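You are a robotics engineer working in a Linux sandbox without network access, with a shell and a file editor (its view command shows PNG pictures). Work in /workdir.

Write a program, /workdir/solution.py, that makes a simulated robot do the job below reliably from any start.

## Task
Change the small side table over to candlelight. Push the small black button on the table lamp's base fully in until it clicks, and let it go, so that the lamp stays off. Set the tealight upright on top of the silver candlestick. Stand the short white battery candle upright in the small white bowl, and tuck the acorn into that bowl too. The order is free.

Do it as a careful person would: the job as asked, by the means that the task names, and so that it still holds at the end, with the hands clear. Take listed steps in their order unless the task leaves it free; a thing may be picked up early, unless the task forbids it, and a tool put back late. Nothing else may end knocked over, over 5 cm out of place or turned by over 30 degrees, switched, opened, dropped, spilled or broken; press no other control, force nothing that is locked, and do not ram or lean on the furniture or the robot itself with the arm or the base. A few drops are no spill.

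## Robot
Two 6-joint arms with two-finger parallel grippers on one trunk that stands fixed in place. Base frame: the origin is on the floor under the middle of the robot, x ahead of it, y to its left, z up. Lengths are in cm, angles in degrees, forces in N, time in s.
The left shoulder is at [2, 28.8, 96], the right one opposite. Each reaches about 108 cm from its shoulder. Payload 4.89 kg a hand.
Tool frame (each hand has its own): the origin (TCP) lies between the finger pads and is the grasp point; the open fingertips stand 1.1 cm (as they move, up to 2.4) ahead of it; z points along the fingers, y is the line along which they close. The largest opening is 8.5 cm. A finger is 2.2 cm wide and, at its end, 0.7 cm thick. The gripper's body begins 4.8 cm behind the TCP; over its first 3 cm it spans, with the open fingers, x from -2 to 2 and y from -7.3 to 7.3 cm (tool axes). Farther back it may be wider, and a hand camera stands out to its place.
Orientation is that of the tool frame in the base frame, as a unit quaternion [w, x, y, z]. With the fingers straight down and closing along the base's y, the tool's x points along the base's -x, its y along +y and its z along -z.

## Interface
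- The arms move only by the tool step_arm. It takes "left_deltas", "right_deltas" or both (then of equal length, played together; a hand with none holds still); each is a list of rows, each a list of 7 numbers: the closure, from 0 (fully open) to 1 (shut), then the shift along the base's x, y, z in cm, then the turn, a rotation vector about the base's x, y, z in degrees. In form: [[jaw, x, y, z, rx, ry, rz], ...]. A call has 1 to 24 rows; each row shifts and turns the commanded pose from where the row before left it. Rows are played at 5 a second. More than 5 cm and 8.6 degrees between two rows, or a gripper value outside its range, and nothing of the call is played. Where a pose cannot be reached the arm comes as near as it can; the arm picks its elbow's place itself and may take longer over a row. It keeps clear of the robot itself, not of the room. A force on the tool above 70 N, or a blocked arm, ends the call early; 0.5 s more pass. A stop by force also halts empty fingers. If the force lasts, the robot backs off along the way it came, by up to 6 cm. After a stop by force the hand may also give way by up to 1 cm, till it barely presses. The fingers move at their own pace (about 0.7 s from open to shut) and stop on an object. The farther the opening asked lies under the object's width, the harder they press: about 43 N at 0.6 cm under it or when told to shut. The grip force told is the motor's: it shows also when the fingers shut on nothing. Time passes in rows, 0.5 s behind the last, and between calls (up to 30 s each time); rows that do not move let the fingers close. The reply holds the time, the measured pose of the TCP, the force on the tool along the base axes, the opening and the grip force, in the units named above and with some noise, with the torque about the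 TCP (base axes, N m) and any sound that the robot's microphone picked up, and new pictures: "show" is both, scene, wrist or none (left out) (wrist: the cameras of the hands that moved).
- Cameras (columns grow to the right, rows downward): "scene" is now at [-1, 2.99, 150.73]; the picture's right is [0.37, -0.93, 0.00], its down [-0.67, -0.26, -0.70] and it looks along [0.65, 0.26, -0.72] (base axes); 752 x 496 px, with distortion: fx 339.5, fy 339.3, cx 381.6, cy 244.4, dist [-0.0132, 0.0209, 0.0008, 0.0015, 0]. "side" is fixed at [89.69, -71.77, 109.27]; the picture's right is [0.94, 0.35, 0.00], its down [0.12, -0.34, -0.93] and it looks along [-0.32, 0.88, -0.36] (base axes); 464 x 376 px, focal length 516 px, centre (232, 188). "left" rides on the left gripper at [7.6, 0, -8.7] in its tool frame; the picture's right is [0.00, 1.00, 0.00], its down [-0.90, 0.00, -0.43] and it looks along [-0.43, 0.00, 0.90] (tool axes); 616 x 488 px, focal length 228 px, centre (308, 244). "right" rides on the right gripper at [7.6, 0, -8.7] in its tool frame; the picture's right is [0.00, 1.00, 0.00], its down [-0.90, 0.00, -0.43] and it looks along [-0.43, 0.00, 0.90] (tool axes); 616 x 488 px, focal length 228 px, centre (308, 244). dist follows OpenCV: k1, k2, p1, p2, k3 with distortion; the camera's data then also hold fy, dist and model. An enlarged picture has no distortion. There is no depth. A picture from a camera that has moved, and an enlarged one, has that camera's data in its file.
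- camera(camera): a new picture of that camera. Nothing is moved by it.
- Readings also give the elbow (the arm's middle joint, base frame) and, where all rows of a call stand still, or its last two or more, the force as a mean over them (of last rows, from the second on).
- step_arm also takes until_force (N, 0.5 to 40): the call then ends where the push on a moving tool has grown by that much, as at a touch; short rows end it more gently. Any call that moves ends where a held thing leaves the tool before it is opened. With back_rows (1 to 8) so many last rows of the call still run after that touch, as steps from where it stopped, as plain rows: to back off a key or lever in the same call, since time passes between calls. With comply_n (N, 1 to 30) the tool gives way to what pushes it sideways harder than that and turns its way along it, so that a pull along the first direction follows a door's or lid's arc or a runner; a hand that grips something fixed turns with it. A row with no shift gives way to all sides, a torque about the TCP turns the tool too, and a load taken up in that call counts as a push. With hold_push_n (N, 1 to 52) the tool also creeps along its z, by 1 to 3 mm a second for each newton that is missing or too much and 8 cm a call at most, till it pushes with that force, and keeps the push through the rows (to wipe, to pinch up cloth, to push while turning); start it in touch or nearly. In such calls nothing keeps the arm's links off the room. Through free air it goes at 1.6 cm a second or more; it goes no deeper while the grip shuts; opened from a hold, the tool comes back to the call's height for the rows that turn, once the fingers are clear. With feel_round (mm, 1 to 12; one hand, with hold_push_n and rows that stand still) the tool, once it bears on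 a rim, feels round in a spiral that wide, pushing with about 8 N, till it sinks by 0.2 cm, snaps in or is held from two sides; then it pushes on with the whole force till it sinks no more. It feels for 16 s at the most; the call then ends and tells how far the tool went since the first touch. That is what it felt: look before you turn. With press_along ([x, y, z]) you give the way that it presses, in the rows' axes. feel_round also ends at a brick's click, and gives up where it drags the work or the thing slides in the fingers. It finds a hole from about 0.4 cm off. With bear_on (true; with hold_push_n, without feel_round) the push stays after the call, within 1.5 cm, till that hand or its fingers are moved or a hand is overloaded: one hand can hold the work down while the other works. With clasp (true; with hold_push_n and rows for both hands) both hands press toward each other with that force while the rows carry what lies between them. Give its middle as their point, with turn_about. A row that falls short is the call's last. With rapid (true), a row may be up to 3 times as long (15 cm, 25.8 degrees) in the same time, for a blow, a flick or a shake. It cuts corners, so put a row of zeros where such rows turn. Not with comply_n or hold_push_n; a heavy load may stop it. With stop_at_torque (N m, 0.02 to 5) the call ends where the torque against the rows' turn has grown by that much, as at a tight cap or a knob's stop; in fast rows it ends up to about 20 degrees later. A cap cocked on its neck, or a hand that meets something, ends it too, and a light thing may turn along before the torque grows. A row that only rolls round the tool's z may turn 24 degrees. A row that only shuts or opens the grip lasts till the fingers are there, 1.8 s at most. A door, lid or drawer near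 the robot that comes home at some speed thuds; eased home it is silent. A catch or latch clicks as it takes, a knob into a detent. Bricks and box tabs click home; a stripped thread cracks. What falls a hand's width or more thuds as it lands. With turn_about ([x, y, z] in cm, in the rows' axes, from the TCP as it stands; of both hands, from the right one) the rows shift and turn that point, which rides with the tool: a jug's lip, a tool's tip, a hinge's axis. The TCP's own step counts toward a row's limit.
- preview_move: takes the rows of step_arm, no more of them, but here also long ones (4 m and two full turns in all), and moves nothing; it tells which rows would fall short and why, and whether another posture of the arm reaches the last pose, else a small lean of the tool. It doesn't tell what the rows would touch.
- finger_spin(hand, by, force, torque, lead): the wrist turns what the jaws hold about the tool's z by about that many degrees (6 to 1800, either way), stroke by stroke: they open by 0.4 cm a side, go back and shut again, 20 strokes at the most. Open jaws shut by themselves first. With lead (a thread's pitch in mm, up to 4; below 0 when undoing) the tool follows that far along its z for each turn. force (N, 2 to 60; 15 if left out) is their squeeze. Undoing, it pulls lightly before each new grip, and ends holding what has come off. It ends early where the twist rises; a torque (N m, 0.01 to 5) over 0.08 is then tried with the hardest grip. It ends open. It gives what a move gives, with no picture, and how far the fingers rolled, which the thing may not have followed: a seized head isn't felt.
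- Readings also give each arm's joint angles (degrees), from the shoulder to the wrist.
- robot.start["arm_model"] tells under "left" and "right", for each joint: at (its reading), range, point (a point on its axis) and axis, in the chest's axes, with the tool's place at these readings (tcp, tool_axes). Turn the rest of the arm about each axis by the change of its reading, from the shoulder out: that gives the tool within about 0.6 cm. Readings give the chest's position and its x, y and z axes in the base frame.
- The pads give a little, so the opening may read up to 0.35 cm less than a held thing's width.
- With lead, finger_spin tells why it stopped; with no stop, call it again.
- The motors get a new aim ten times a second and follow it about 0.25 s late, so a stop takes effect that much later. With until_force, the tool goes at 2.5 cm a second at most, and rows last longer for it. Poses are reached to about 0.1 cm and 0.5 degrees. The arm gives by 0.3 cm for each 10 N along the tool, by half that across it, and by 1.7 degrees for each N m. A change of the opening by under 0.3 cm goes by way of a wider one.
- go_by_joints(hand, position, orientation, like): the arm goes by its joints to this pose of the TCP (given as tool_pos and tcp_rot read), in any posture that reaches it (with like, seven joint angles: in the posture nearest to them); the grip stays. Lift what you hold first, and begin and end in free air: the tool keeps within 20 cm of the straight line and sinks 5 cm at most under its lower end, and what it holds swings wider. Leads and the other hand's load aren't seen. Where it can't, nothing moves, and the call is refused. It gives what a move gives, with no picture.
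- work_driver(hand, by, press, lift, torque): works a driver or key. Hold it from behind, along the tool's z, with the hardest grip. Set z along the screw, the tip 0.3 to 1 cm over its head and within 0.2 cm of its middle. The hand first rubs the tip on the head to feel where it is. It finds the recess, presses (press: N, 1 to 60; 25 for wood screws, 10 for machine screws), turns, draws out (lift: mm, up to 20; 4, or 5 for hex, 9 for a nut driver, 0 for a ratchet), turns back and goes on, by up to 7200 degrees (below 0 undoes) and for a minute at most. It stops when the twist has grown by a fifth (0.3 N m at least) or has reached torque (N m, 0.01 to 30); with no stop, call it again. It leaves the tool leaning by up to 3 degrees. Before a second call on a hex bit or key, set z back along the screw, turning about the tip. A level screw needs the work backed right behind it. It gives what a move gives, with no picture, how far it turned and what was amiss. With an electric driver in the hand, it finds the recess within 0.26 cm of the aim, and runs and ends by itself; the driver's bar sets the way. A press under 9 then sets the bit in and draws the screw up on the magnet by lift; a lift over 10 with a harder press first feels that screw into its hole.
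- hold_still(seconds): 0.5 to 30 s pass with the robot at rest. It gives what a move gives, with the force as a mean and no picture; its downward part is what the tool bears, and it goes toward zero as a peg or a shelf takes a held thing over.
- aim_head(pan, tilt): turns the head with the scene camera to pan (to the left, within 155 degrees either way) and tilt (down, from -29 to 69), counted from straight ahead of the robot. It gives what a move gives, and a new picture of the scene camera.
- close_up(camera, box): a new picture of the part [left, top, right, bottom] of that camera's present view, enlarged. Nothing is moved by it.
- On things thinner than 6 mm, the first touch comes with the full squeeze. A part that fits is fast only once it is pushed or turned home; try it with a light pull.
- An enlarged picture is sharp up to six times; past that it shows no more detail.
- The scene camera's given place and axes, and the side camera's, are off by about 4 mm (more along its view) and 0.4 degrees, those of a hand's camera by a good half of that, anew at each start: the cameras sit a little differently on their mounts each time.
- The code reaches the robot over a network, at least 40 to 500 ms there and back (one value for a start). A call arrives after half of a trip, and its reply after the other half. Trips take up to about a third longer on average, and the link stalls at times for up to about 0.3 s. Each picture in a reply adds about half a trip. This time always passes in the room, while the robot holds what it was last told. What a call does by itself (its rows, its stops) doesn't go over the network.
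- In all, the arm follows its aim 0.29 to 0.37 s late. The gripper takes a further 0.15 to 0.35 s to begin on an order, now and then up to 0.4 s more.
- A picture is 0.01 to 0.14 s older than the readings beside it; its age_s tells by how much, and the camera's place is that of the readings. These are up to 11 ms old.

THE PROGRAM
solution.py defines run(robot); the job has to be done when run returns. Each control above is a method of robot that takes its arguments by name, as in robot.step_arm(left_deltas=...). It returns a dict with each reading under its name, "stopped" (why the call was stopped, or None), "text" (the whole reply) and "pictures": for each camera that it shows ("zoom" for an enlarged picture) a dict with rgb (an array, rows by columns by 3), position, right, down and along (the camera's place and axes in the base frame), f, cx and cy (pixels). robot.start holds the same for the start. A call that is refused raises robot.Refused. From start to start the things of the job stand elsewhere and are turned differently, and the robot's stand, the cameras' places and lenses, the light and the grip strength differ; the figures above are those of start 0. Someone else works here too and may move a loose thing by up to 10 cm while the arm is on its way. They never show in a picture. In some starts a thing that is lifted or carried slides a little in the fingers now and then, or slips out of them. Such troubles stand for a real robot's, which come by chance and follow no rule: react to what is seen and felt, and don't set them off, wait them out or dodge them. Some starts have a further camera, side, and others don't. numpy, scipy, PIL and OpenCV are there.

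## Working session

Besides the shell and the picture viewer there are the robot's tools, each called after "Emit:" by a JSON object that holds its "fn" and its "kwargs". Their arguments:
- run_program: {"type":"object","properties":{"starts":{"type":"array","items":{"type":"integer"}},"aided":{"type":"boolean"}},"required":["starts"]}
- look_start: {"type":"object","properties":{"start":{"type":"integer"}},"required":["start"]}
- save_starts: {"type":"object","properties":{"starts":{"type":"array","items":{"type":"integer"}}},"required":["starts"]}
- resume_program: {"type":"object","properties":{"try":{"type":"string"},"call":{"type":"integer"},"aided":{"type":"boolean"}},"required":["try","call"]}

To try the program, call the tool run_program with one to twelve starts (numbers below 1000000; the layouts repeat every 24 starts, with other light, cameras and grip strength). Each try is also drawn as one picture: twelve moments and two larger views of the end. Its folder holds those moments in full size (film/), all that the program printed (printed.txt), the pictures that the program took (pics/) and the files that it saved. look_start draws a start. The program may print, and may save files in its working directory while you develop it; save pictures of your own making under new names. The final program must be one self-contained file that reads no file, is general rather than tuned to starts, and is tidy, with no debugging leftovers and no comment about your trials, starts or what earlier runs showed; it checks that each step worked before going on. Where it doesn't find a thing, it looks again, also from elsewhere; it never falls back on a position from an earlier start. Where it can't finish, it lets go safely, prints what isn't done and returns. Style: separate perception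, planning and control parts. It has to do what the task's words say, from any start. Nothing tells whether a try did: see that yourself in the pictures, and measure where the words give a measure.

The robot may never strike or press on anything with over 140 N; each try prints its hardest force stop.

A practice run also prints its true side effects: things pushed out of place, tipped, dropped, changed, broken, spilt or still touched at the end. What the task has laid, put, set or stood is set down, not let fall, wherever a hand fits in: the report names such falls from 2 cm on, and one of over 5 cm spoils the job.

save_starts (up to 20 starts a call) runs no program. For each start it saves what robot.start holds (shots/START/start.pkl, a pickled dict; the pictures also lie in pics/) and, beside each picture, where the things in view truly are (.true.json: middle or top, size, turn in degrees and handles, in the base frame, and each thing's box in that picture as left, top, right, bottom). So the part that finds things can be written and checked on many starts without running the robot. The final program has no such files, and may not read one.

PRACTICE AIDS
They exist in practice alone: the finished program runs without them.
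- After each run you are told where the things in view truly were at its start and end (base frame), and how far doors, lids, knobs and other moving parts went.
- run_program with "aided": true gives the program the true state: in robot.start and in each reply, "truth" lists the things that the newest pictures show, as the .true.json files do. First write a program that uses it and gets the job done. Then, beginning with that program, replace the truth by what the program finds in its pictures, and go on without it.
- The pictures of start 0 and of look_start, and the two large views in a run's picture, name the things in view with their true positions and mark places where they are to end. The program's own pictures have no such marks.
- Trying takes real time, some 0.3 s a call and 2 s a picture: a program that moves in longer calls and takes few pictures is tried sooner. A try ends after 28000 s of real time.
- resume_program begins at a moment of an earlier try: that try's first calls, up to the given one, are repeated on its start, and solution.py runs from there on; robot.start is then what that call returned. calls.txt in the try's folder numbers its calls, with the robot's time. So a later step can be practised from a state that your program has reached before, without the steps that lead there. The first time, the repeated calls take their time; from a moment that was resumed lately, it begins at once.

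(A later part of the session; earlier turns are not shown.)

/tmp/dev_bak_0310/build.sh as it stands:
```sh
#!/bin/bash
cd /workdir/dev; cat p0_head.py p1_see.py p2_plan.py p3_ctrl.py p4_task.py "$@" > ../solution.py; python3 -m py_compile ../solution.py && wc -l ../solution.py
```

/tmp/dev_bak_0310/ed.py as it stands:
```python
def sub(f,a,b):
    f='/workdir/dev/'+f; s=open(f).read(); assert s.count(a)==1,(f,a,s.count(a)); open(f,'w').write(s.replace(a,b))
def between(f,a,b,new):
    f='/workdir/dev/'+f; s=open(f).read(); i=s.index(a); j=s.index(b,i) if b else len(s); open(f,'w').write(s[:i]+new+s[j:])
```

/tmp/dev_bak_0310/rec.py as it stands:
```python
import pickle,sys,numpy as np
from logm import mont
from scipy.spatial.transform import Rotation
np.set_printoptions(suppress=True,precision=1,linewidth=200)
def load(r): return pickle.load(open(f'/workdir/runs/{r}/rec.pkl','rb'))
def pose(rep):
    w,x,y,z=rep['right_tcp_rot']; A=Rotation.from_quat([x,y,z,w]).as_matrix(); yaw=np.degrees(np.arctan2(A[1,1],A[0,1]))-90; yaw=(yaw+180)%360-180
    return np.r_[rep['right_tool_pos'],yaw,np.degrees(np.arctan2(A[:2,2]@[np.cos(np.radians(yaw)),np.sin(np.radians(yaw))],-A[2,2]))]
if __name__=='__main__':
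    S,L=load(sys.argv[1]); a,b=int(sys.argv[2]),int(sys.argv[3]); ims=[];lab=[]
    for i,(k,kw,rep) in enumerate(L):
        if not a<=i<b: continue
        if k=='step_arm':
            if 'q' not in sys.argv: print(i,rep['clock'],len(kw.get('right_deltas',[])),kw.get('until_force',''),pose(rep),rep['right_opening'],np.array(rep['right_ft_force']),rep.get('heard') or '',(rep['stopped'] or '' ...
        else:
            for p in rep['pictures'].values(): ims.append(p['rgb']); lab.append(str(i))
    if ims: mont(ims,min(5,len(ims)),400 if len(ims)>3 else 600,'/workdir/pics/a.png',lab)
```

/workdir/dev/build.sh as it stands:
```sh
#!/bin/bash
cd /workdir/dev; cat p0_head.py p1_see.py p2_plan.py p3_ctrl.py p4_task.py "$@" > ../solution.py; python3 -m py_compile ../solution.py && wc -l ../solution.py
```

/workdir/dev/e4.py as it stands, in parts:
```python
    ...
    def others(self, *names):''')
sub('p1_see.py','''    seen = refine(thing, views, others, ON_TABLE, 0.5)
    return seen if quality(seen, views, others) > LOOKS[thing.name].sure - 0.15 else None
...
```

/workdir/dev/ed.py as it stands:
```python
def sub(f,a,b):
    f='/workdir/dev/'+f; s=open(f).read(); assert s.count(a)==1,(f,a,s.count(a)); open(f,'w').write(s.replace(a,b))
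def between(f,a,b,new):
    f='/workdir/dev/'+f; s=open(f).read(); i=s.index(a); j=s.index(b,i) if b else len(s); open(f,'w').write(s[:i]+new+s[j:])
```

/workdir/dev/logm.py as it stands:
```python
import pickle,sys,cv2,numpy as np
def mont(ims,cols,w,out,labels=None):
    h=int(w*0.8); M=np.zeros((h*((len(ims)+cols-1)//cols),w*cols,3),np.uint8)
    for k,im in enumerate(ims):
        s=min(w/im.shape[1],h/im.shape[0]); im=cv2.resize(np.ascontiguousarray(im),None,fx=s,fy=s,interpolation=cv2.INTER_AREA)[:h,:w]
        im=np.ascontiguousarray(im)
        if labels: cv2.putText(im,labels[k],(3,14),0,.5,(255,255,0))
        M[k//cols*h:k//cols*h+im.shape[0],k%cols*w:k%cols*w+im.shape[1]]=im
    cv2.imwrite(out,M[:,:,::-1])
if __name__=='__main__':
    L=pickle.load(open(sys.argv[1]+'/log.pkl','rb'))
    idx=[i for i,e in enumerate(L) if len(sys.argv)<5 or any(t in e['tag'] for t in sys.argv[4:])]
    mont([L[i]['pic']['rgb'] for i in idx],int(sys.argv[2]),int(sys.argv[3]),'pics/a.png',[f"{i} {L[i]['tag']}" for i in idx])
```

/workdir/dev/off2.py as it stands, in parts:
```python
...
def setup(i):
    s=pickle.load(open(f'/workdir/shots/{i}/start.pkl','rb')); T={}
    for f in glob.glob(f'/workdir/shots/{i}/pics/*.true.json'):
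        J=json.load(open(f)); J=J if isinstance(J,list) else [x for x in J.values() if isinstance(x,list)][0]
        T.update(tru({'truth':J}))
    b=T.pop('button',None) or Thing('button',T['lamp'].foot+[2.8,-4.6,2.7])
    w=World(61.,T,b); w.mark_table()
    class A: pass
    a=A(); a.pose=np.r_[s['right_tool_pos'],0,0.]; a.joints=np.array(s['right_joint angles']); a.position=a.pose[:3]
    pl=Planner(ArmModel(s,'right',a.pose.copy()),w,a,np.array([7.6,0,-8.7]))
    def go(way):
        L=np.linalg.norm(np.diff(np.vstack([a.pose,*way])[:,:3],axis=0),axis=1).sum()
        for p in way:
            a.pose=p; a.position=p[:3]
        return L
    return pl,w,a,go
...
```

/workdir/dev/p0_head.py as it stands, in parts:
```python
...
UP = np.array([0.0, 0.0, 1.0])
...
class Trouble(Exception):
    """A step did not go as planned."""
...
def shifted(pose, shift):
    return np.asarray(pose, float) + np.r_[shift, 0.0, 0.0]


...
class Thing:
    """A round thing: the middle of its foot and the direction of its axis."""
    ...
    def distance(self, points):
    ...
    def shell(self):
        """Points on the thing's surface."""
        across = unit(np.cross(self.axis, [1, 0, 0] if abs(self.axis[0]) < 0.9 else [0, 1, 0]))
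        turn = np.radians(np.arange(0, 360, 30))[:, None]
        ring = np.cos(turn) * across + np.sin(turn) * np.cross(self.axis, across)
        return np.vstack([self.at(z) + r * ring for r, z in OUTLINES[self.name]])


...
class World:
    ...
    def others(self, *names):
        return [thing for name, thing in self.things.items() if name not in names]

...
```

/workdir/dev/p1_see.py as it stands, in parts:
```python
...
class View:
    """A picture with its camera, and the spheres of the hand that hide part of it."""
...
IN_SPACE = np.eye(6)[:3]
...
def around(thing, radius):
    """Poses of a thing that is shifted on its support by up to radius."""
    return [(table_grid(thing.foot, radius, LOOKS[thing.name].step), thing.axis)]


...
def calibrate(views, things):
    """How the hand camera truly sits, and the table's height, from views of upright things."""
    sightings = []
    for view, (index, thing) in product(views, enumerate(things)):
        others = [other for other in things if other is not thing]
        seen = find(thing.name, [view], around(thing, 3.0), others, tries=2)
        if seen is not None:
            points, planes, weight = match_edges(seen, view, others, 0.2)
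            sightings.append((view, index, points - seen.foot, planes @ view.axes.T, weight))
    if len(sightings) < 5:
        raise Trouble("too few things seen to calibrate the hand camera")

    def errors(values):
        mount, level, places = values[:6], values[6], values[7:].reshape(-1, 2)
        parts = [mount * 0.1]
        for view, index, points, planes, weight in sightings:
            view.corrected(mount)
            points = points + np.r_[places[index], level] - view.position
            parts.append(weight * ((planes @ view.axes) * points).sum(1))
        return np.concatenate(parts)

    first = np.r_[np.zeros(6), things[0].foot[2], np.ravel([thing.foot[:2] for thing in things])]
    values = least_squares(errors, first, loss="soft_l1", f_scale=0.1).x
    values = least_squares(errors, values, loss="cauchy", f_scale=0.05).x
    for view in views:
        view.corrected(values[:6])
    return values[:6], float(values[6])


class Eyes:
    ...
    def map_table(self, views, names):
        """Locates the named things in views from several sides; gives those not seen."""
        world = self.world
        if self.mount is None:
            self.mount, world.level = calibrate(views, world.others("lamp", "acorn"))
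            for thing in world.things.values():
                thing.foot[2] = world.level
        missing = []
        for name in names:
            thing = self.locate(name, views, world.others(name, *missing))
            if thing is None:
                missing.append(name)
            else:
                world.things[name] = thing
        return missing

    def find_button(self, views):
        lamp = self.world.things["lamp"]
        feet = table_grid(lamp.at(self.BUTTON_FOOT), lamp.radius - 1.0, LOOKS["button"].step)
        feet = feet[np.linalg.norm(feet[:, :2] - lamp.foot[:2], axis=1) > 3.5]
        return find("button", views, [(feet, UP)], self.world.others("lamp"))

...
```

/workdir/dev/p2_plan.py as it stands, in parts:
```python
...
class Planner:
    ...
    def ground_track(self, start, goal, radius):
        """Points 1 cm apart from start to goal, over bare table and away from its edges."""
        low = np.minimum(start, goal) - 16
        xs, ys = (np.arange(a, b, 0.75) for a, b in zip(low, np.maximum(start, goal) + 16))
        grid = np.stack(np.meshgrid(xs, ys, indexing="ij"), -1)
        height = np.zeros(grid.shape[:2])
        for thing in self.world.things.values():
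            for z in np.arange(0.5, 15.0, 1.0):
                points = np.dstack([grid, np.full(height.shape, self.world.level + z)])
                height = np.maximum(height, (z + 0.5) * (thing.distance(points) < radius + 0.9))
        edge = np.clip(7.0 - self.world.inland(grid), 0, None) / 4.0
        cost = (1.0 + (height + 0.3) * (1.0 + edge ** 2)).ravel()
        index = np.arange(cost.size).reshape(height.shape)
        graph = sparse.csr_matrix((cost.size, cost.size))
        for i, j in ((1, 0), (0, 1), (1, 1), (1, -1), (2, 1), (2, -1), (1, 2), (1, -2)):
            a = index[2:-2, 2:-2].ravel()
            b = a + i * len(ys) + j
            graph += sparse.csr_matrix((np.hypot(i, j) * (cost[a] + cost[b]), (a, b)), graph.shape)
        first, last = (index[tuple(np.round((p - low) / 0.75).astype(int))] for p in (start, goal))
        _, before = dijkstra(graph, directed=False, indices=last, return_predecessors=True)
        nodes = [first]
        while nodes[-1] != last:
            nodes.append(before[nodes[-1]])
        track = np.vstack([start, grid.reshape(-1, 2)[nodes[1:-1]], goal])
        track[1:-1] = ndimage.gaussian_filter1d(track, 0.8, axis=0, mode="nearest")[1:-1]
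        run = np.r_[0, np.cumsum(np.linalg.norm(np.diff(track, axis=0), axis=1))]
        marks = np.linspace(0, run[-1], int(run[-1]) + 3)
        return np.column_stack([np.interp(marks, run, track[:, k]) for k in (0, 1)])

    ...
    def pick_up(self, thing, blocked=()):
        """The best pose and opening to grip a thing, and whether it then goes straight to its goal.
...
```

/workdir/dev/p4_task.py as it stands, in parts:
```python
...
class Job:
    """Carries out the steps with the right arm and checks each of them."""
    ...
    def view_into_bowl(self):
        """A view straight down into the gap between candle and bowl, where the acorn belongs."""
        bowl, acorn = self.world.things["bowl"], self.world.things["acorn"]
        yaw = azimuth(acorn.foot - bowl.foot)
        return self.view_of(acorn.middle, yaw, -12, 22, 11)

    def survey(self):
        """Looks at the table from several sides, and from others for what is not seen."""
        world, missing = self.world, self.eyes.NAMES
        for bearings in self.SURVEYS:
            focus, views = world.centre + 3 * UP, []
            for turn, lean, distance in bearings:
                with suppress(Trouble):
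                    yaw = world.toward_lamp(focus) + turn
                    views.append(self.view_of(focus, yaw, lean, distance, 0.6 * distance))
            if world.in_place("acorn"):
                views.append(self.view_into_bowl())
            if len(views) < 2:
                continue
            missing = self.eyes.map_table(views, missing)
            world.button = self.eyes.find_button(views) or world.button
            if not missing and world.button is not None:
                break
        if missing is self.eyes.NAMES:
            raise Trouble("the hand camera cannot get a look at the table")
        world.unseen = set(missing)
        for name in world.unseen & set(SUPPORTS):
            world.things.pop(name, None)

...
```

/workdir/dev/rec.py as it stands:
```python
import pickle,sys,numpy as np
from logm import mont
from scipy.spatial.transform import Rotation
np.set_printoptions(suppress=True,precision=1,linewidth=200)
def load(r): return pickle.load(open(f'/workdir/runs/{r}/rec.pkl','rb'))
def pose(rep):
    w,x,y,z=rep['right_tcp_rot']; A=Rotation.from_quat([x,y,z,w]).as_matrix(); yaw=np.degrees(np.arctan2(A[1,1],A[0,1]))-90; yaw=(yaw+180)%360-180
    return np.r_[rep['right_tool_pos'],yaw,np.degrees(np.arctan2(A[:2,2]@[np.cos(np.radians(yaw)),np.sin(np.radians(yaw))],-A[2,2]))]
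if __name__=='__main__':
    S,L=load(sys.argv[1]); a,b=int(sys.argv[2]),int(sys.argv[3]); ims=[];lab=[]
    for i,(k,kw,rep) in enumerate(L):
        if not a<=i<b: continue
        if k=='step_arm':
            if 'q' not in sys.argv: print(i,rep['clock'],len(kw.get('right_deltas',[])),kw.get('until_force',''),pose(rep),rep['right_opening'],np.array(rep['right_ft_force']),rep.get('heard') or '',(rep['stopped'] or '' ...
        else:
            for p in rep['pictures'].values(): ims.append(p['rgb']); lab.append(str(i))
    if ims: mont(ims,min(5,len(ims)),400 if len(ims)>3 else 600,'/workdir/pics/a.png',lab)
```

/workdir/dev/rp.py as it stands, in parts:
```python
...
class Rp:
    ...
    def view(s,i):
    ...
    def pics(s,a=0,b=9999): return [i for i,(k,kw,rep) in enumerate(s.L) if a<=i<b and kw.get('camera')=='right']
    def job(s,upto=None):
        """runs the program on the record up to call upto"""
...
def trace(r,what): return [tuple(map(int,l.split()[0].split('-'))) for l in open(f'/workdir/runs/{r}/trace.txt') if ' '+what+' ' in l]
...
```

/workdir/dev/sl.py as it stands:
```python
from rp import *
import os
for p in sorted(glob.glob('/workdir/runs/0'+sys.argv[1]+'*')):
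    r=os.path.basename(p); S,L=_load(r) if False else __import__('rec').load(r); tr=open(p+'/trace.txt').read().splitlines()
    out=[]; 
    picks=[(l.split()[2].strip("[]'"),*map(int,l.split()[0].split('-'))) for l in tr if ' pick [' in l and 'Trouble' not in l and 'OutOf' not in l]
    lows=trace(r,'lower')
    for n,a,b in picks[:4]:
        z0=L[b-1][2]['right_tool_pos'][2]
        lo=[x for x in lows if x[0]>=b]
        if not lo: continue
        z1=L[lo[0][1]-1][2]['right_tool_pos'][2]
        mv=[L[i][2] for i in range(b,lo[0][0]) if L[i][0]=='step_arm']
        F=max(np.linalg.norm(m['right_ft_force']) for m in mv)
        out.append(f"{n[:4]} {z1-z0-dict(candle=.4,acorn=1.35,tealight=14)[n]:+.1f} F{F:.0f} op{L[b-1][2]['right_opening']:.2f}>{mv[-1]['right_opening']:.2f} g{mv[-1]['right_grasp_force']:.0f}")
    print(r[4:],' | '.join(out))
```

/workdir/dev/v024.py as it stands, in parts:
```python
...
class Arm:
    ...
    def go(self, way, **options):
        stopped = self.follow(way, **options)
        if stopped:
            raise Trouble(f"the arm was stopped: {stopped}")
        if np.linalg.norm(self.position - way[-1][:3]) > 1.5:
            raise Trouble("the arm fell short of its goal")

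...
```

```bash
cd /workdir/dev; sed -i 's/World(61.,T,b)/World(61.,T,button=b)/' off2.py; grep -n "World(" *.py | head; python3 off2.py 2>&1 | tail -32 | grep "|" | cut -c1-200
```

```text
aided_solution.py:470:    world=World(61.0,{}); tilt={}; log=[]; held=[None]; t0=[0]
exp1.py:7:    world=World(61.0,{}); tilt={}; log=[]; held=[None]; t0=[0]
exp1_full.py:470:    world=World(61.0,{}); tilt={}; log=[]; held=[None]
off.py:8:    w=World(61.,{v:Thing(v,np.r_[T[k]['centre'][:2],61.]) for k,v in N.items()},np.array(T['table lamp switch']['handles'][0])); w.mark_table()
off2.py:9:    w=World(61.,T,button=b); w.mark_table()
p4_task.py:22:        self.world = World()
t12.py:3:W=World(level,{n:Thing(n,*v) for n,v in th.items()}); W.borders=bd; W.fallen={'candle','tealight'}
v024.py:1280:        self.world = World()
0 | can 70,20->70,20 m0.8 n29 L34 z8.5 1.6+0.6s | aco -40,-9->-40,-9 m0.6 n12 L17 z8.5 0.6+0.2s | tea 80,36->50,36 m1.0 n25 L35 z2.1 0.9+0.4s | b [95. 45.]
1 | can 70,20->70,20 m0.8 n27 L32 z8.5 1.4+0.6s | aco -50,-20->-40,-9 m0.6 n19 L23 z8.2 0.7+0.3s | tea 110,36->50,36 m1.0 n22 L33 z2.1 0.7+0.3s | b [95. 45.]
2 | can 70,20->70,20 m0.8 n40 L45 z8.5 1.3+0.9s | aco -50,-20->-40,-9 m0.6 n20 L24 z8.2 0.7+0.4s | tea 110,36->50,36 m1.0 n22 L32 z2.1 0.7+0.3s | b [95. 45.]
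3 | can 70,20->70,20 m0.8 n26 L31 z8.5 1.3+0.5s | aco -50,-20->-40,-9 m0.6 n19 L23 z8.2 0.6+0.3s | tea 100,36->50,36 m1.0 n25 L35 z2.1 0.7+0.4s | b [95. 45.]
4 | can 70,20->70,20 m0.8 n40 L45 z8.5 1.1+0.8s | aco -50,-20->-40,-9 m0.6 n20 L24 z8.2 0.6+0.3s | tea 130,36->50,36 m1.0 n20 L31 z2.1 0.6+0.3s | b [95. 45.]
5 | can 70,20->70,20 m0.8 n30 L35 z8.5 1.1+0.6s | aco -30,-20->-40,-9 m0.6 n10 L16 z8.2 0.5+0.2s | tea 90,36->50,36 m1.0 n24 L33 z2.1 0.6+0.4s | b [95. 45.]
6 | can 70,20->70,20 m0.8 n28 L33 z8.5 1.2+0.6s | aco -30,-20->-40,-9 m0.6 n10 L16 z8.2 0.6+0.2s | tea 90,36->50,36 m1.0 n24 L33 z2.1 0.6+0.4s | b [95. 45.]
7 | can 70,20->70,20 m0.8 n27 L30 z8.5 1.2+0.6s | aco -50,-20->-40,-9 m0.6 n19 L23 z8.2 0.6+0.3s | tea 110,36->50,36 m1.0 n24 L34 z2.1 0.7+0.4s | b [95. 45.]
8 | can 70,20->70,20 m0.8 n25 L30 z8.5 1.3+0.5s | aco -40,-20->-40,-9 m0.6 n19 L23 z8.2 0.7+0.3s | tea 90,36->50,36 m1.0 n24 L33 z2.1 0.7+0.3s | b [95. 45.]
9 | can 70,20->70,20 m0.8 n28 L34 z8.5 1.5+0.6s | aco -40,-9->-40,-9 m0.6 n11 L17 z8.5 0.6+0.2s | tea 90,36->50,36 m1.0 n24 L33 z2.1 0.7+0.4s | b [95. 45.]
10 | can 70,20->70,20 m0.8 n27 L32 z8.5 1.2+0.6s | aco -40,-20->-40,-9 m0.6 n19 L23 z8.2 0.6+0.3s | tea 100,36->50,36 m1.0 n23 L34 z2.1 0.6+0.3s | b [95. 45.]
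11 | can 70,20->70,20 m0.8 n27 L31 z8.5 1.3+0.6s | aco -40,-20->-40,-9 m0.6 n19 L23 z8.2 0.7+0.3s | tea 100,36->50,36 m1.0 n24 L34 z2.1 0.7+0.4s | b [95. 45.]
12 | can 70,20->70,20 m0.8 n30 L35 z8.5 1.3+0.6s | aco -50,-9->-40,-9 m0.6 n12 L18 z8.5 0.6+0.2s | tea 90,36->50,36 m1.0 n24 L33 z2.1 0.7+0.4s | b [95. 45.]
13 | can 70,20->70,20 m0.8 n25 L29 z8.5 1.3+0.5s | aco -40,-20->-40,-9 m0.6 n19 L24 z8.2 0.7+0.3s | tea 120,36->50,36 m1.0 n22 L33 z2.1 0.7+0.3s | b [95. 45.]
14 | can 70,20->70,20 m0.8 n40 L45 z8.5 1.3+0.8s | aco -50,-20->-40,-9 m0.6 n19 L23 z8.2 0.7+0.3s | tea 120,36->50,36 m1.0 n22 L32 z2.1 0.7+0.3s | b [95. 45.]
15 | can 70,20->70,20 m0.8 n27 L31 z8.5 1.3+0.6s | aco -50,-20->-40,-9 m0.6 n19 L23 z8.2 0.7+0.3s | tea 100,36->50,36 m1.0 n24 L34 z2.1 0.7+0.4s | b [95. 45.]
16 | can 70,20->70,20 m0.8 n27 L30 z8.5 1.3+0.6s | aco -50,-20->-40,-9 m0.6 n19 L23 z8.2 0.7+0.3s | tea 110,36->50,36 m1.0 n22 L34 z2.1 0.7+0.3s | b [95. 45.]
17 | can 70,20->70,20 m0.8 n34 L39 z8.5 1.4+0.7s | aco -60,-9->-40,-9 m0.6 n16 L21 z8.5 0.7+0.3s | tea 90,36->50,36 m1.0 n24 L33 z2.1 0.7+0.4s | b [95. 45.]
18 | can 70,20->70,20 m0.8 n27 L32 z8.5 1.3+0.6s | aco -50,-20->-40,-9 m0.6 n19 L23 z8.2 0.7+0.3s | tea 130,36->50,36 m1.0 n21 L32 z2.1 0.7+0.3s | b [95. 45.]
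19 | can 70,20->70,20 m0.8 n26 L32 z8.5 1.3+0.5s | aco -50,-20->-40,-9 m0.6 n19 L23 z8.2 0.6+0.3s | tea 90,36->50,36 m1.0 n26 L36 z2.1 0.7+0.4s | b [95. 45.]
20 | can 70,20->70,20 m0.8 n27 L31 z8.5 1.2+0.6s | aco -50,-20->-40,-9 m0.6 n19 L23 z8.2 0.6+0.3s | tea 90,36->50,36 m1.0 n24 L35 z2.1 0.6+0.4s | b [95. 45.]
21 | can 70,20->70,20 m0.8 n28 L32 z8.5 1.4+0.6s | aco -50,-20->-40,-9 m0.6 n19 L23 z8.2 0.7+0.3s | tea 120,36->50,36 m1.0 n22 L33 z2.1 0.7+0.3s | b [95. 45.]
22 | can 70,20->70,20 m0.8 n40 L46 z8.5 1.3+0.8s | aco -50,-20->-40,-9 m0.6 n20 L24 z8.2 0.6+0.3s | tea 120,36->50,36 m1.0 n21 L32 z2.1 0.7+0.3s | b [95. 45.]
23 | can 70,20->70,20 m0.8 n41 L46 z8.5 1.3+0.8s | aco -40,-20->-40,-9 m0.6 n20 L24 z8.2 0.7+0.3s | tea 120,36->50,36 m1.0 n22 L32 z2.1 0.7+0.3s | b [95. 45.]
```

```bash
cd /workdir/dev; ./build.sh tail_dev.py
```

```text
1582 ../solution.py
```

Emit:
{"fn": "run_program", "kwargs": {"starts": [61], "aided": true}}

```text
start 61: the program ran to its end; ended at 219 s after 85 calls; force stops 0; side effects: none; picture: runs/027_start61/film.png
truly, at the start (base frame, cm): table lamp switch middle [71.9, 19.4, 64.3], slid to -0.0 (shut 0.0, open 0.3); tealight middle [70.0, -4.6, 61.8], turned 66.0 degrees; candlestick middle [59.0, 10.5, 68.0], turned 0.0 degrees; short battery candle middle [76.9, -6.3, 65.9], turned -2.0 degrees; acorn bowl top [60.0, -2.0, 61.4], turned 0.0 degrees; acorn middle [77.0, 3.0, 62.5], turned 0.0 degrees; small bowl middle [60.0, -2.0, 63.5], turned 0.0 degrees; table lamp middle [69.1, 24.0, 94.3], turned 0.0 degrees
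truly, at the end (base frame, cm): table lamp switch middle [71.9, 19.4, 64.3], slid to -0.0 (shut 0.0, open 0.3); tealight middle [59.0, 10.5, 75.8], turned -4.0 degrees; candlestick middle [59.0, 10.5, 68.0], turned 0.0 degrees; short battery candle middle [59.5, -1.6, 66.3], turned -2.0 degrees; acorn bowl top [60.0, -2.0, 61.4], turned 0.0 degrees; acorn middle [62.1, -4.6, 63.8], turned 2.0 degrees; small bowl middle [60.0, -2.0, 63.5], turned 0.0 degrees; table lamp middle [69.1, 24.0, 94.3], turned 0.0 degrees
truly, parts that move: table lamp switch slides from 0 (shut) to 3 (open) mm: -0 at the start, -0 to 2.8 on the way, -0 at the end
The job is done.
```

```bash
cd /workdir/dev; python3 sl.py 27; python3 rec.py 027_start61 17 30 | cut -c1-150
```

```text
start61 cand +0.0 F1 op6.00>6.00 g24 | acor +0.1 F2 op2.31>2.31 g24 | teal +0.0 F1 op3.79>3.79 g24
17 55.5 24  [65.6  0.8 75.8 70.2 20. ] 6.0 [ 0.8  0.4 -0.6]  
18 58.0 7  [59.6 -1.5 75.3 69.6 20. ] 6.0 [-0.4  0.  -0.5]  
20 60.5 1  [59.5 -1.7 75.3 70.2 20. ] 6.0 [-1.1 -0.4 -1.5]  
21 64.2 7 4 [59.5 -1.9 68.9 70.2 20.2] 6.0 [ 0.5  0.  -2.4]  
22 67.2 12 2.5 [59.5 -1.7 67.3 70.2 20.2] 6.0 [ 1.   0.  -0.1]  stopped in row 10 (right hand): the force on the tool changed by as much as was asked;
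23 69.5 4  [59.5 -1.7 67.3 70.2 20.7] 7.2 [0.5 0.2 0.7]  
24 72.0 7  [59.6 -1.7 73.6 70.2 20.7] 7.2 [ 0.  -0.3 -0.2]  
26 79.6 24  [ 78.2   0.2  71.1 -50.3 -20.3] 7.2 [ 0.6  0.2 -1.4]  
27 81.0 1  [ 77.3   3.   70.8 -50.  -20.1] 7.2 [-0.4  0.3 -0.5]  
28 83.6 4  [ 77.3   3.   70.8 -50.  -20.2] 4.51 [ 0.  -0.4  1.1]  
```

```bash
cd /workdir/dev; cat > tail_slide.py <<'E'


_pick = Job.pick
def _slide_pick(self, name):
    arm = self.arm; d = dict(candle=2.4, acorn=1.3, tealight=0.8)[name]
    so = arm.set_opening
    def so2(o):
        if o == 0.0: arm.go([shifted(arm.pose, d * UP)], cm=0.5)
        so(o)
    arm.set_opening = so2
    try: final = _pick(self, name)
    finally: del arm.set_opening
    self.load = Thing(name, self.load.foot + d * UP @ arm.axes, self.load.axis)
    return final
Job.pick = _slide_pick
E
./build.sh tail_dev.py tail_slide.py
```

```text
1597 ../solution.py
```

Emit:
{"fn": "run_program", "kwargs": {"starts": [13,2,6], "aided": true}}

```text
start 13: the program ran to its end; ended at 38 s after 12 calls; force stops 0; side effects: none; picture: runs/028_start13/film.png
truly, at the start (base frame, cm): table lamp switch middle [71.9, 19.4, 64.3], slid to -0.0 (shut 0.0, open 0.3); tealight middle [70.0, -4.6, 61.8], turned 66.0 degrees; candlestick middle [59.0, 10.5, 68.0], turned 0.0 degrees; short battery candle middle [76.9, -6.3, 65.9], turned -2.0 degrees; acorn bowl top [60.0, -2.0, 61.4], turned 0.0 degrees; acorn middle [77.0, 3.0, 62.5], turned 0.0 degrees; small bowl middle [60.0, -2.0, 63.5], turned 0.0 degrees; table lamp middle [69.1, 24.0, 94.3], turned 0.0 degrees
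truly, at the end (base frame, cm): table lamp switch middle [71.9, 19.4, 64.3], slid to -0.0 (shut 0.0, open 0.3); tealight middle [70.0, -4.6, 61.8], turned 66.0 degrees; candlestick middle [59.0, 10.5, 68.0], turned 0.0 degrees; short battery candle middle [76.9, -6.3, 65.9], turned -2.0 degrees; acorn bowl top [60.0, -2.0, 61.4], turned 0.0 degrees; acorn middle [77.0, 3.0, 62.5], turned 0.0 degrees; small bowl middle [60.0, -2.0, 63.5], turned 0.0 degrees; table lamp middle [69.1, 24.0, 94.3], turned 0.0 degrees
truly, parts that move: table lamp switch slides from 0 (shut) to 3 (open) mm: -0 at the start, -0 to -0 on the way, -0 at the end
Stopped: too few things seen to calibrate the hand camera
Not done: the candle does not stand in the bowl; the acorn is not in the bowl; the tealight does not stand on the candlestick; the lamp is not off

start 2: the program ran to its end; ended at 1102 s after 335 calls; force stops 0; side effects: none; picture: runs/028_start2/film.png
truly, at the start (base frame, cm): table lamp switch middle [76.9, 19.4, 64.3], slid to -0.0 (shut 0.0, open 0.3); tealight middle [76.5, -1.7, 61.8], turned 65.0 degrees; candlestick middle [64.0, 10.5, 68.0], turned 0.0 degrees; short battery candle middle [84.0, -5.0, 65.9], turned 0.0 degrees; acorn bowl top [65.0, -2.0, 61.4], turned 0.0 degrees; acorn middle [82.0, 3.0, 62.5], turned 0.0 degrees; small bowl middle [65.0, -2.0, 63.5], turned 0.0 degrees; table lamp middle [74.1, 24.0, 94.3], turned 0.0 degrees
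truly, at the end (base frame, cm): table lamp switch middle [76.9, 19.4, 64.3], slid to -0.0 (shut 0.0, open 0.3); tealight middle [64.2, 10.5, 75.8], turned 5.0 degrees; candlestick middle [64.0, 10.5, 68.0], turned 0.0 degrees; short battery candle middle [64.5, -1.8, 66.3], turned 2.0 degrees; acorn bowl top [65.0, -2.0, 61.4], turned 0.0 degrees; acorn middle [77.9, 3.1, 62.0], turned -169.0 degrees; small bowl middle [65.0, -2.0, 63.5], turned 0.0 degrees; table lamp middle [74.1, 24.0, 94.3], turned 0.0 degrees
truly, parts that move: table lamp switch slides from 0 (shut) to 3 (open) mm: -0 at the start, -0 to 2.8 on the way, -0 at the end
Trouble with the acorn: the arm was stopped: stopped in row 5 (right hand): the held thing left the tool; the commanded pose is now the measured one
Trouble with the acorn: the acorn is not in the fingers
Trouble with the acorn: the acorn is not in the fingers
Trouble with the acorn: the acorn is not in the fingers
Trouble with the acorn: the acorn is not in the fingers
Trouble with the acorn: the acorn is not in the fingers
Trouble with the acorn: the acorn is not in the fingers
Trouble with the acorn: the acorn is not in the fingers
Trouble with the acorn: the acorn is not in the fingers
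Trouble with the acorn: the acorn is not in the fingers
Trouble with the acorn: the acorn is not in the fingers
Trouble with the acorn: the acorn is not in the fingers
Not done: the acorn is not in the bowl

start 6: the program ran to its end; ended at 758 s after 309 calls; force stops 0; side effects: none; picture: runs/028_start6/film.png
truly, at the start (base frame, cm): table lamp switch middle [71.9, 19.4, 64.3], slid to -0.0 (shut 0.0, open 0.3); tealight middle [70.5, -6.0, 61.8], turned 0.0 degrees; candlestick middle [59.0, 10.5, 68.0], turned 0.0 degrees; short battery candle middle [78.6, -4.0, 65.9], turned 16.0 degrees; acorn bowl top [60.0, -2.0, 61.4], turned 0.0 degrees; acorn middle [69.4, -0.9, 62.5], turned 104.0 degrees; small bowl middle [60.0, -2.0, 63.5], turned 0.0 degrees; table lamp middle [69.1, 24.0, 94.3], turned 0.0 degrees
truly, at the end (base frame, cm): table lamp switch middle [71.9, 19.4, 64.3], slid to -0.0 (shut 0.0, open 0.3); tealight middle [59.0, 10.5, 75.8], turned -50.0 degrees; candlestick middle [59.0, 10.5, 68.0], turned 0.0 degrees; short battery candle middle [59.6, -1.9, 66.3], turned 16.0 degrees; acorn bowl top [60.0, -2.0, 61.4], turned 0.0 degrees; acorn middle [68.9, 0.7, 62.5], turned 112.0 degrees; small bowl middle [60.0, -2.0, 63.5], turned 0.0 degrees; table lamp middle [69.1, 24.0, 94.3], turned 0.0 degrees
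truly, parts that move: table lamp switch slides from 0 (shut) to 3 (open) mm: -0 at the start, -0 to 2.8 on the way, -0 at the end
Trouble with the acorn: the arm was stopped: stopped in row 4 (right hand): the held thing left the tool; the commanded pose is now the measured one
Trouble with the acorn: the arm was stopped: stopped in row 4 (right hand): the held thing left the tool; the commanded pose is now the measured one
Trouble with the acorn: the arm was stopped: stopped in row 3 (right hand): the held thing left the tool; the commanded pose is now the measured one
Trouble with the acorn: the arm was stopped: stopped in row 4 (right hand): the held thing left the tool; the commanded pose is now the measured one
Trouble with the acorn: the arm was stopped: stopped in row 4 (right hand): the held thing left the tool; the commanded pose is now the measured one
Trouble with the acorn: the arm was stopped: stopped in row 4 (right hand): the held thing left the tool; the commanded pose is now the measured one
Trouble with the acorn: the arm was stopped: stopped in row 4 (right hand): the held thing left the tool; the commanded pose is now the measured one
Trouble with the acorn: the arm was stopped: stopped in row 4 (right hand): the held thing left the tool; the commanded pose is now the measured one
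Trouble with the acorn: the arm was stopped: stopped in row 4 (right hand): the held thing left the tool; the commanded pose is now the measured one
Trouble with the acorn: the arm was stopped: stopped in row 4 (right hand): the held thing left the tool; the commanded pose is now the measured one
Trouble with the acorn: the acorn is not in the fingers
Trouble with the acorn: the acorn is not in the fingers
Not done: the acorn is not in the bowl
```

```bash
cd /workdir/dev; cat ../runs/028_start13/trace.txt;  python3 rec.py 028_start13 0 12 | cut -c1-150; cat > t15.py <<'E'
from rp import *
R=Rp('028_start13'); job=R.job(3); print(job.world.level,{n:t.foot for n,t in job.world.things.items()})
E
python3 t15.py
```

```text
1-3 find_table [] -> None cpu 15.6
11-11 map_table  -> Trouble('too few things seen to calibrate the hand camera') cpu 2.4
3-11 survey [] -> Trouble('too few things seen to calibrate the hand camera') cpu 3.8
11-11 let_go [] -> None cpu 0.0
0 2.0 0  [ 61.6 -23.   95.3   0.    0. ] 8.51 [0.8 1.3 0.2]  
3 22.6 14  [68.6 -5.9 83.3 88.3 30.1] 8.51 [ 0.  -0.6 -0.6]  
5 25.1 7  [66.8 -1.9 80.6 48.3 16.8] 8.51 [0.5 0.  0.9]  
7 27.2 5  [59.2  1.  83.3 18.3 30.4] 8.51 [ 0.3  1.1 -0.2]  
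9 32.3 19  [ 71.8  -3.7  78.7 -71.3 -22.2] 8.51 [-0.3  0.5  0.2]  
11 37.9 11  [ 61.6 -22.9  95.3  -0.1  -0.2] 8.51 [ 0.  -0.3  0.7]  
60.06577040958713 {'bowl': array([60.3, -1.8, 60.1]), 'lamp': array([69.6, 24.3, 60.1]), 'candlestick': array([59.4, 10.7, 60.1]), 'candle': array([77.2, -6. , 60.1]), 'tealight': array([70.3, -4.3, 60.1]), 'acorn': array([77.5,  3.3, 60.1])}
```

View /workdir/pics/a.png

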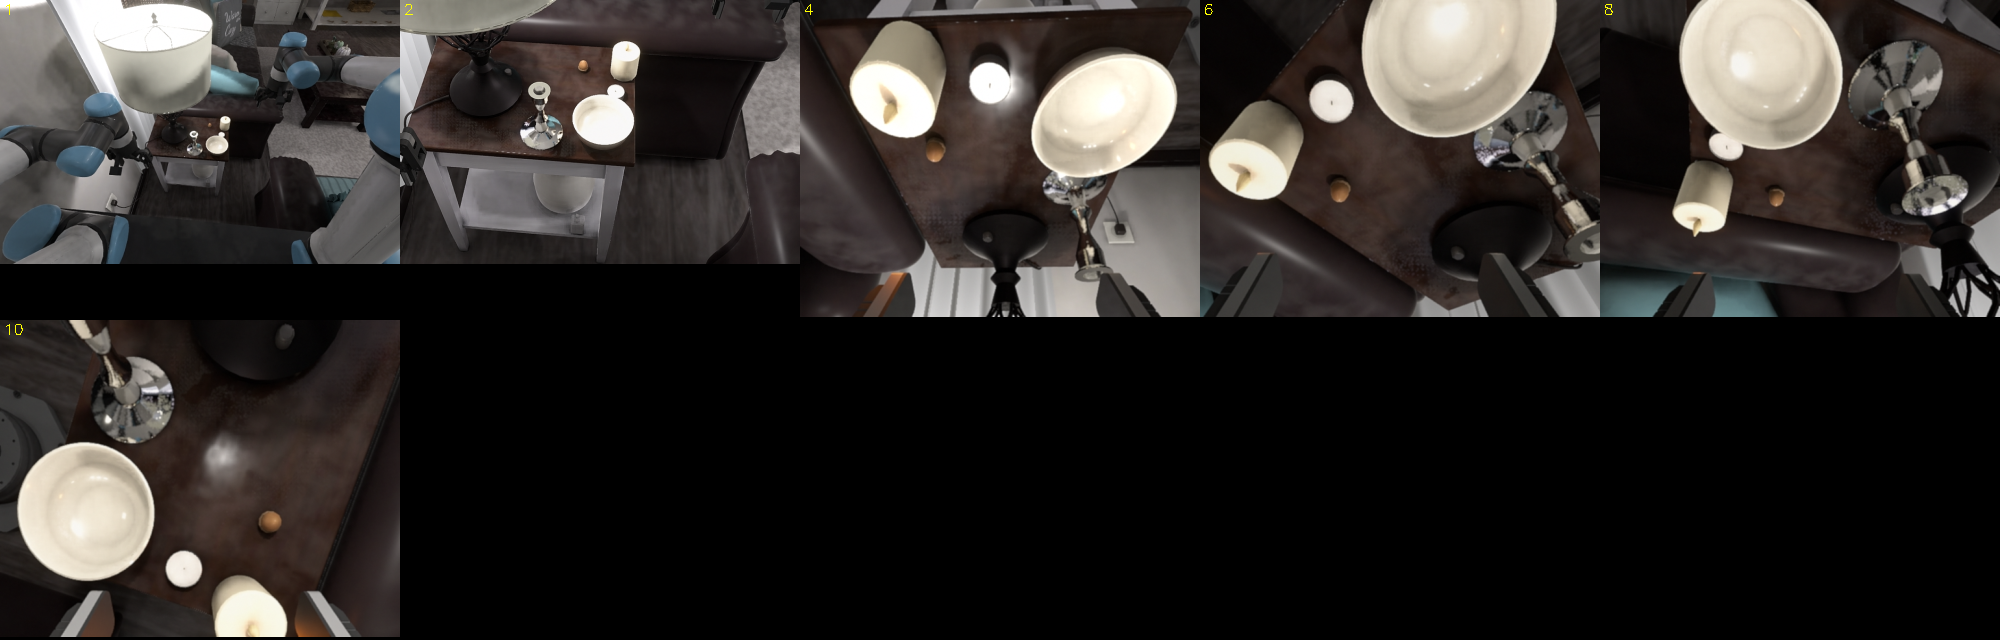

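```bash
cd /workdir/dev; cat > e5.py <<'E'
from ed import *
sub('p1_see.py','''        seen = find(thing.name, [view], around(thing, 3.0), others, tries=2)
''','''        (feet, axis), = around(thing, 3.5)
        feet = np.vstack([feet + lift * UP for lift in (-1.6, 0.0, 1.6)])
        seen = find(thing.name, [view], [(feet, axis)], others, IN_SPACE, tries=2)
''')
E
python3 e5.py; cat > t16.py <<'E'
import os; os.environ['OMP_NUM_THREADS']='1'; os.environ['OPENBLAS_NUM_THREADS']='1'
from rp import *
from multiprocessing import Pool
cv2.setNumThreads(1)
def one(r):
    R=Rp(r); job=R.job(3); W=job.world; out=f'{r} lvl {W.level:.2f} n{len(W.things)} |'
    G=calibrate.__globals__; f0=G['find']; cnt=[]
    def find(*a,**k):
        t=f0(*a,**k); cnt.append(t is not None); return t
    G['find']=find
    eye=View(R.L[1][2]['pictures']['scene']).position
    for dz in (None,-2.5,2.5):
        cnt.clear(); vs=[R.view(i) for i in R.pics(3,trace(r,'survey')[0][1])][:4]
        th=[Thing(t.name,t.foot if dz is None else eye+(t.foot-eye)*(61+dz-eye[2])/(t.foot[2]-eye[2])) for t in W.others('lamp','acorn')]
        try: m,l=calibrate(vs,th); out+=f' {sum(cnt)}/{len(cnt)} {l:.2f} |'
        except Trouble: out+=f' {sum(cnt)} FAIL |'
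    G['find']=f0
    return out
if __name__=='__main__':
    rs=[os.path.basename(p) for a in sys.argv[1:] for p in sorted(glob.glob('/workdir/runs/'+a))]
    with Pool(2) as p:
        for s in p.imap(one,rs): print(s,flush=True)
E
time timeout 575 python3 t16.py '028_*' '026_*' '024_*' '025_*'
```

```text
028_start13 lvl 60.07 n6 | 15/16 61.08 | 15/16 61.08 | 15/16 61.08 |
028_start2 lvl 60.89 n6 | 16/16 61.09 | 15/16 61.09 | 16/16 61.09 |
028_start6 lvl 61.57 n6 | 16/16 61.02 | 15/16 61.01 | 16/16 61.02 |
026_start54 lvl 59.88 n6 | 15/16 60.97 | 15/16 60.97 | 15/16 60.97 |
026_start55 lvl 60.88 n6 | 16/16 60.96 | 16/16 60.96 | 16/16 60.96 |
026_start56 lvl 61.00 n6 | 16/16 61.04 | 16/16 61.04 | 16/16 61.05 |
026_start57 lvl 61.03 n6 | 16/16 60.98 | 15/16 60.97 | 16/16 60.98 |
026_start58 lvl 61.40 n6 | 16/16 61.10 | 16/16 61.10 | 16/16 61.11 |
026_start59 lvl 60.12 n6 | 16/16 60.96 | 16/16 60.96 | 14/16 60.96 |
026_start60 lvl 61.10 n6 | 16/16 61.02 | 15/16 61.01 | 16/16 61.02 |
026_start61 lvl 60.64 n6 | 14/16 61.00 | 14/16 61.00 | 14/16 61.01 |
026_start62 lvl 59.98 n6 | 16/16 61.05 | 15/16 61.05 | 16/16 61.06 |
026_start63 lvl 60.65 n6 | 16/16 61.01 | 16/16 61.01 | 16/16 61.01 |
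026_start64 lvl 61.30 n6 | 16/16 61.00 | 15/16 60.99 | 15/16 61.00 |
026_start65 lvl 60.83 n6 | 16/16 61.07 | 16/16 61.07 | 15/16 61.07 |
024_start44 lvl 61.99 n6 | 16/16 61.06 | 15/16 61.05 | 16/16 61.05 |
024_start45 lvl 61.96 n6 | 16/16 61.02 | 15/16 61.01 | 16/16 61.02 |
024_start46 lvl 60.95 n6 | 16/16 60.97 | 16/16 60.97 | 16/16 60.97 |
024_start47 lvl 61.85 n6 | 16/16 60.99 | 16/16 60.99 | 16/16 60.99 |
024_start48 lvl 61.29 n6 | 16/16 60.97 | 15/16 60.98 | 15/16 60.98 |
024_start49 lvl 60.62 n6 | 16/16 61.01 | 15/16 61.00 | 16/16 61.01 |
024_start50 lvl 60.67 n6 | 16/16 61.02 | 15/16 61.01 | 16/16 61.02 |
024_start51 lvl 62.12 n6 | 16/16 61.02 | 15/16 61.01 | 16/16 61.02 |
024_start52 lvl 60.93 n6 | 16/16 61.03 | 15/16 61.02 | 16/16 61.03 |
024_start53 lvl 61.34 n6 | 16/16 61.07 | 15/16 61.06 | 16/16 61.07 |
025_start11 lvl 61.80 n6 | 16/16 60.99 | 15/16 60.98 | 16/16 61.00 |
025_start14 lvl 62.21 n6 | 16/16 61.02 | 15/16 61.02 | 16/16 61.02 |
025_start2 lvl 60.84 n6 | 16/16 61.07 | 15/16 61.07 | 16/16 61.07 |
025_start4 lvl 61.22 n6 | 16/16 61.03 | 16/16 61.03 | 16/16 61.04 |
025_start7 lvl 62.33 n6 | 16/16 60.95 | 15/16 60.95 | 16/16 60.95 |
025_start9 lvl 61.42 n6 | 16/16 61.04 | 15/16 61.04 | 15/16 61.04 |
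real	5m58.034s
user	10m42.917s
sys	0m39.316s
```

```bash
cd /workdir/dev; cat > e6.py <<'E'
from ed import *
sub('p4_task.py','''            if len(views) < 2:
                continue
            missing = self.eyes.map_table(views, missing)
            world.button = self.eyes.find_button(views) or world.button
''','''            with suppress(Trouble):
                missing = self.eyes.map_table(views, missing)
                world.button = self.eyes.find_button(views) or world.button
''')
sub('p4_task.py','''                views.append(self.view_into_bowl())
''','''                with suppress(Trouble):
                    views.append(self.view_into_bowl())
''')
sub('p1_see.py','''        world = self.world
        if self.mount is None:
''','''        world = self.world
        if len(views) < 2:
            raise Trouble("too few views of the table")
        if self.mount is None:
''')
E
python3 e6.py; cat > t17.py <<'E'
import os; os.environ['OMP_NUM_THREADS']='1'; os.environ['OPENBLAS_NUM_THREADS']='1'
from off2 import *
from multiprocessing import Pool
def one(arg):
    n,x=arg
    pl,w,a,go=setup(1); w.things['candle']=Thing('candle',w.things['bowl'].foot+[-.5,.3,.4])
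    if n=='tealight': w.things['acorn']=Thing('acorn',w.things['bowl'].foot+[2.8,-2,1.3])
    else: w.things.pop('tealight')
    s=''
    for y in np.arange(16,-8,-1.5):
        t=Thing(n,np.array([x,y,61.])); 
        if min(o.distance(t.shell()).min() for o in w.others(n))<0: s+='# '; continue
        w.things[n]=t
        try: p,o,f=pl.pick_up(t); s+='F ' if f else 's '
        except Trouble: s+='. '
    return f'{x:5.1f} '+s
if __name__=='__main__':
  with Pool(2) as p:
    for n in ('tealight','acorn'):
        print(n,'y 16..-6.5')
        for s in p.imap(one,[(n,x) for x in np.arange(80,65,-1.5)]): print(s,flush=True)
E
time python3 t17.py
```

```text
tealight y 16..-6.5
 80.0 F F F F F F F F F F F F F F F F 
 78.5 # F F F F F F F F F F F F F F F 
 77.0 # F F F F F F F F F F F F F F F 
 75.5 # # F F F F F F F F F F F F F F 
 74.0 # # F F F F F F F F F F F F F F 
 72.5 # # F F F F F F F . . F F F F F 
 71.0 # F F F F F F F . . # # . # # F 
 69.5 # . # # # # . . . # # # # # # # 
 68.0 . # # # # # # # # # # # # # # # 
 66.5 # # # # # # # # # # # # # # # # 
acorn y 16..-6.5
 80.0 F F F F F F F F F F F F F F F F 
 78.5 # F F F F F F F F F F F F F F F 
 77.0 # F F F F F F F F F F F F F F F 
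 75.5 # F F F F F F F F F F F F F F F 
 74.0 # F F F F F F F F F F F F F F F 
 72.5 # F F F F F F F F F . . F F F F 
 71.0 # s F F F F F F . . . # # # . F 
 69.5 # . . . F F F F . # # # # # # # 
 68.0 . . # # # # # . . # # # # # # # 
 66.5 . # # # # # # . # # # # # # # # 
real	2m27.657s
user	4m42.781s
sys	0m0.403s
```

```bash
cd /workdir/dev; cat > e7.py <<'E'
from ed import *
sub('p2_plan.py','''                height = np.maximum(height, (z + 0.5) * (thing.distance(points) < radius + 0.9))
''','''                gap = thing.distance(points) - radius
                height = np.maximum(height, (z + 0.5) * np.where(gap < 0.9, 1.0, 0.1 * (gap < 2.6)))
''')
E
python3 e7.py; python3 off2.py 2>&1 | grep "|" | cut -c1-170 | sed 's/ [0-9.]*+[0-9.]*s//g'; ./build.sh tail_dev.py
```

```text
0 | can 70,20->70,20 m0.8 n32 L37 z8.5 | aco -40,-9->-40,-9 m0.6 n12 L17 z8.5 | tea 80,36->50,36 m1.0 n26 L36 z2.1 | b [95. 45.]
1 | can 70,20->70,20 m0.8 n27 L31 z8.5 | aco -50,-20->-40,-9 m0.6 n20 L24 z8.2 | tea 110,36->50,36 m1.0 n23 L34 z2.1 | b [95. 45.]
2 | can 70,20->70,20 m0.8 n28 L32 z8.5 | aco -50,-20->-40,-9 m0.6 n21 L24 z8.2 | tea 110,36->50,36 m1.0 n22 L33 z2.1 | b [95. 45.]
3 | can 70,20->70,20 m0.8 n27 L31 z8.5 | aco -50,-20->-40,-9 m0.6 n19 L23 z8.2 | tea 100,36->50,36 m1.0 n25 L36 z2.1 | b [95. 45.]
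4 | can 70,20->70,20 m0.8 n28 L32 z8.5 | aco -50,-20->-40,-9 m0.6 n21 L24 z8.2 | tea 130,36->50,36 m1.0 n21 L32 z2.1 | b [95. 45.]
5 | can 70,20->70,20 m0.8 n31 L37 z8.5 | aco -30,-20->-40,-9 m0.6 n10 L16 z8.2 | tea 90,36->50,36 m1.0 n25 L36 z2.1 | b [95. 45.]
6 | can 70,20->70,20 m0.8 n29 L35 z8.5 | aco -30,-20->-40,-9 m0.6 n10 L16 z8.2 | tea 90,36->50,36 m1.0 n25 L36 z2.1 | b [95. 45.]
7 | can 70,20->70,20 m0.8 n27 L30 z8.5 | aco -50,-20->-40,-9 m0.6 n19 L23 z8.2 | tea 110,36->50,36 m1.0 n24 L35 z2.1 | b [95. 45.]
8 | can 70,20->70,20 m0.8 n25 L30 z8.5 | aco -40,-20->-40,-9 m0.6 n19 L23 z8.2 | tea 90,36->50,36 m1.0 n25 L36 z2.1 | b [95. 45.]
9 | can 70,20->70,20 m0.8 n30 L36 z8.5 | aco -40,-9->-40,-9 m0.6 n11 L17 z8.5 | tea 90,36->50,36 m1.0 n25 L36 z2.1 | b [95. 45.]
10 | can 70,20->70,20 m0.8 n27 L31 z8.5 | aco -40,-20->-40,-9 m0.6 n19 L23 z8.2 | tea 100,36->50,36 m1.0 n24 L35 z2.1 | b [95. 45.]
11 | can 70,20->70,20 m0.8 n27 L31 z8.5 | aco -40,-20->-40,-9 m0.6 n19 L23 z8.2 | tea 100,36->50,36 m1.0 n24 L35 z2.1 | b [95. 45.]
12 | can 70,20->70,20 m0.8 n32 L38 z8.5 | aco -50,-9->-40,-9 m0.6 n13 L18 z8.5 | tea 90,36->50,36 m1.0 n25 L36 z2.1 | b [95. 45.]
13 | can 70,20->70,20 m0.8 n25 L30 z8.5 | aco -40,-20->-40,-9 m0.6 n19 L24 z8.2 | tea 120,36->50,36 m1.0 n24 L35 z2.1 | b [95. 45.]
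14 | can 70,20->70,20 m0.8 n28 L32 z8.5 | aco -50,-20->-40,-9 m0.6 n20 L24 z8.2 | tea 120,36->50,36 m1.0 n22 L32 z2.1 | b [95. 45.]
15 | can 70,20->70,20 m0.8 n27 L31 z8.5 | aco -50,-20->-40,-9 m0.6 n19 L23 z8.2 | tea 100,36->50,36 m1.0 n24 L35 z2.1 | b [95. 45.]
16 | can 70,20->70,20 m0.8 n27 L30 z8.5 | aco -50,-20->-40,-9 m0.6 n19 L23 z8.2 | tea 110,36->50,36 m1.0 n23 L34 z2.1 | b [95. 45.]
17 | can 70,20->70,20 m0.8 n38 L44 z8.5 | aco -60,-9->-40,-9 m0.6 n16 L20 z8.5 | tea 90,36->50,36 m1.0 n25 L36 z2.1 | b [95. 45.]
18 | can 70,20->70,20 m0.8 n27 L32 z8.5 | aco -50,-20->-40,-9 m0.6 n19 L23 z8.2 | tea 130,36->50,36 m1.0 n22 L33 z2.1 | b [95. 45.]
19 | can 70,20->70,20 m0.8 n24 L29 z8.5 | aco -50,-20->-40,-9 m0.6 n19 L23 z8.2 | tea 90,36->50,36 m1.0 n26 L37 z2.1 | b [95. 45.]
20 | can 70,20->70,20 m0.8 n27 L32 z8.5 | aco -50,-20->-40,-9 m0.6 n19 L23 z8.2 | tea 90,36->50,36 m1.0 n24 L35 z2.1 | b [95. 45.]
21 | can 70,20->70,20 m0.8 n29 L33 z8.5 | aco -50,-20->-40,-9 m0.6 n20 L24 z8.2 | tea 120,36->50,36 m1.0 n22 L33 z2.1 | b [95. 45.]
22 | can 70,20->70,20 m0.8 n25 L29 z8.5 | aco -50,-20->-40,-9 m0.6 n21 L24 z8.2 | tea 120,36->50,36 m1.0 n21 L31 z2.1 | b [95. 45.]
23 | can 70,20->70,20 m0.8 n31 L44 z8.5 | aco -40,-20->-40,-9 m0.6 n20 L24 z8.2 | tea 120,36->50,36 m1.0 n22 L32 z2.1 | b [95. 45.]
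1587 ../solution.py
```

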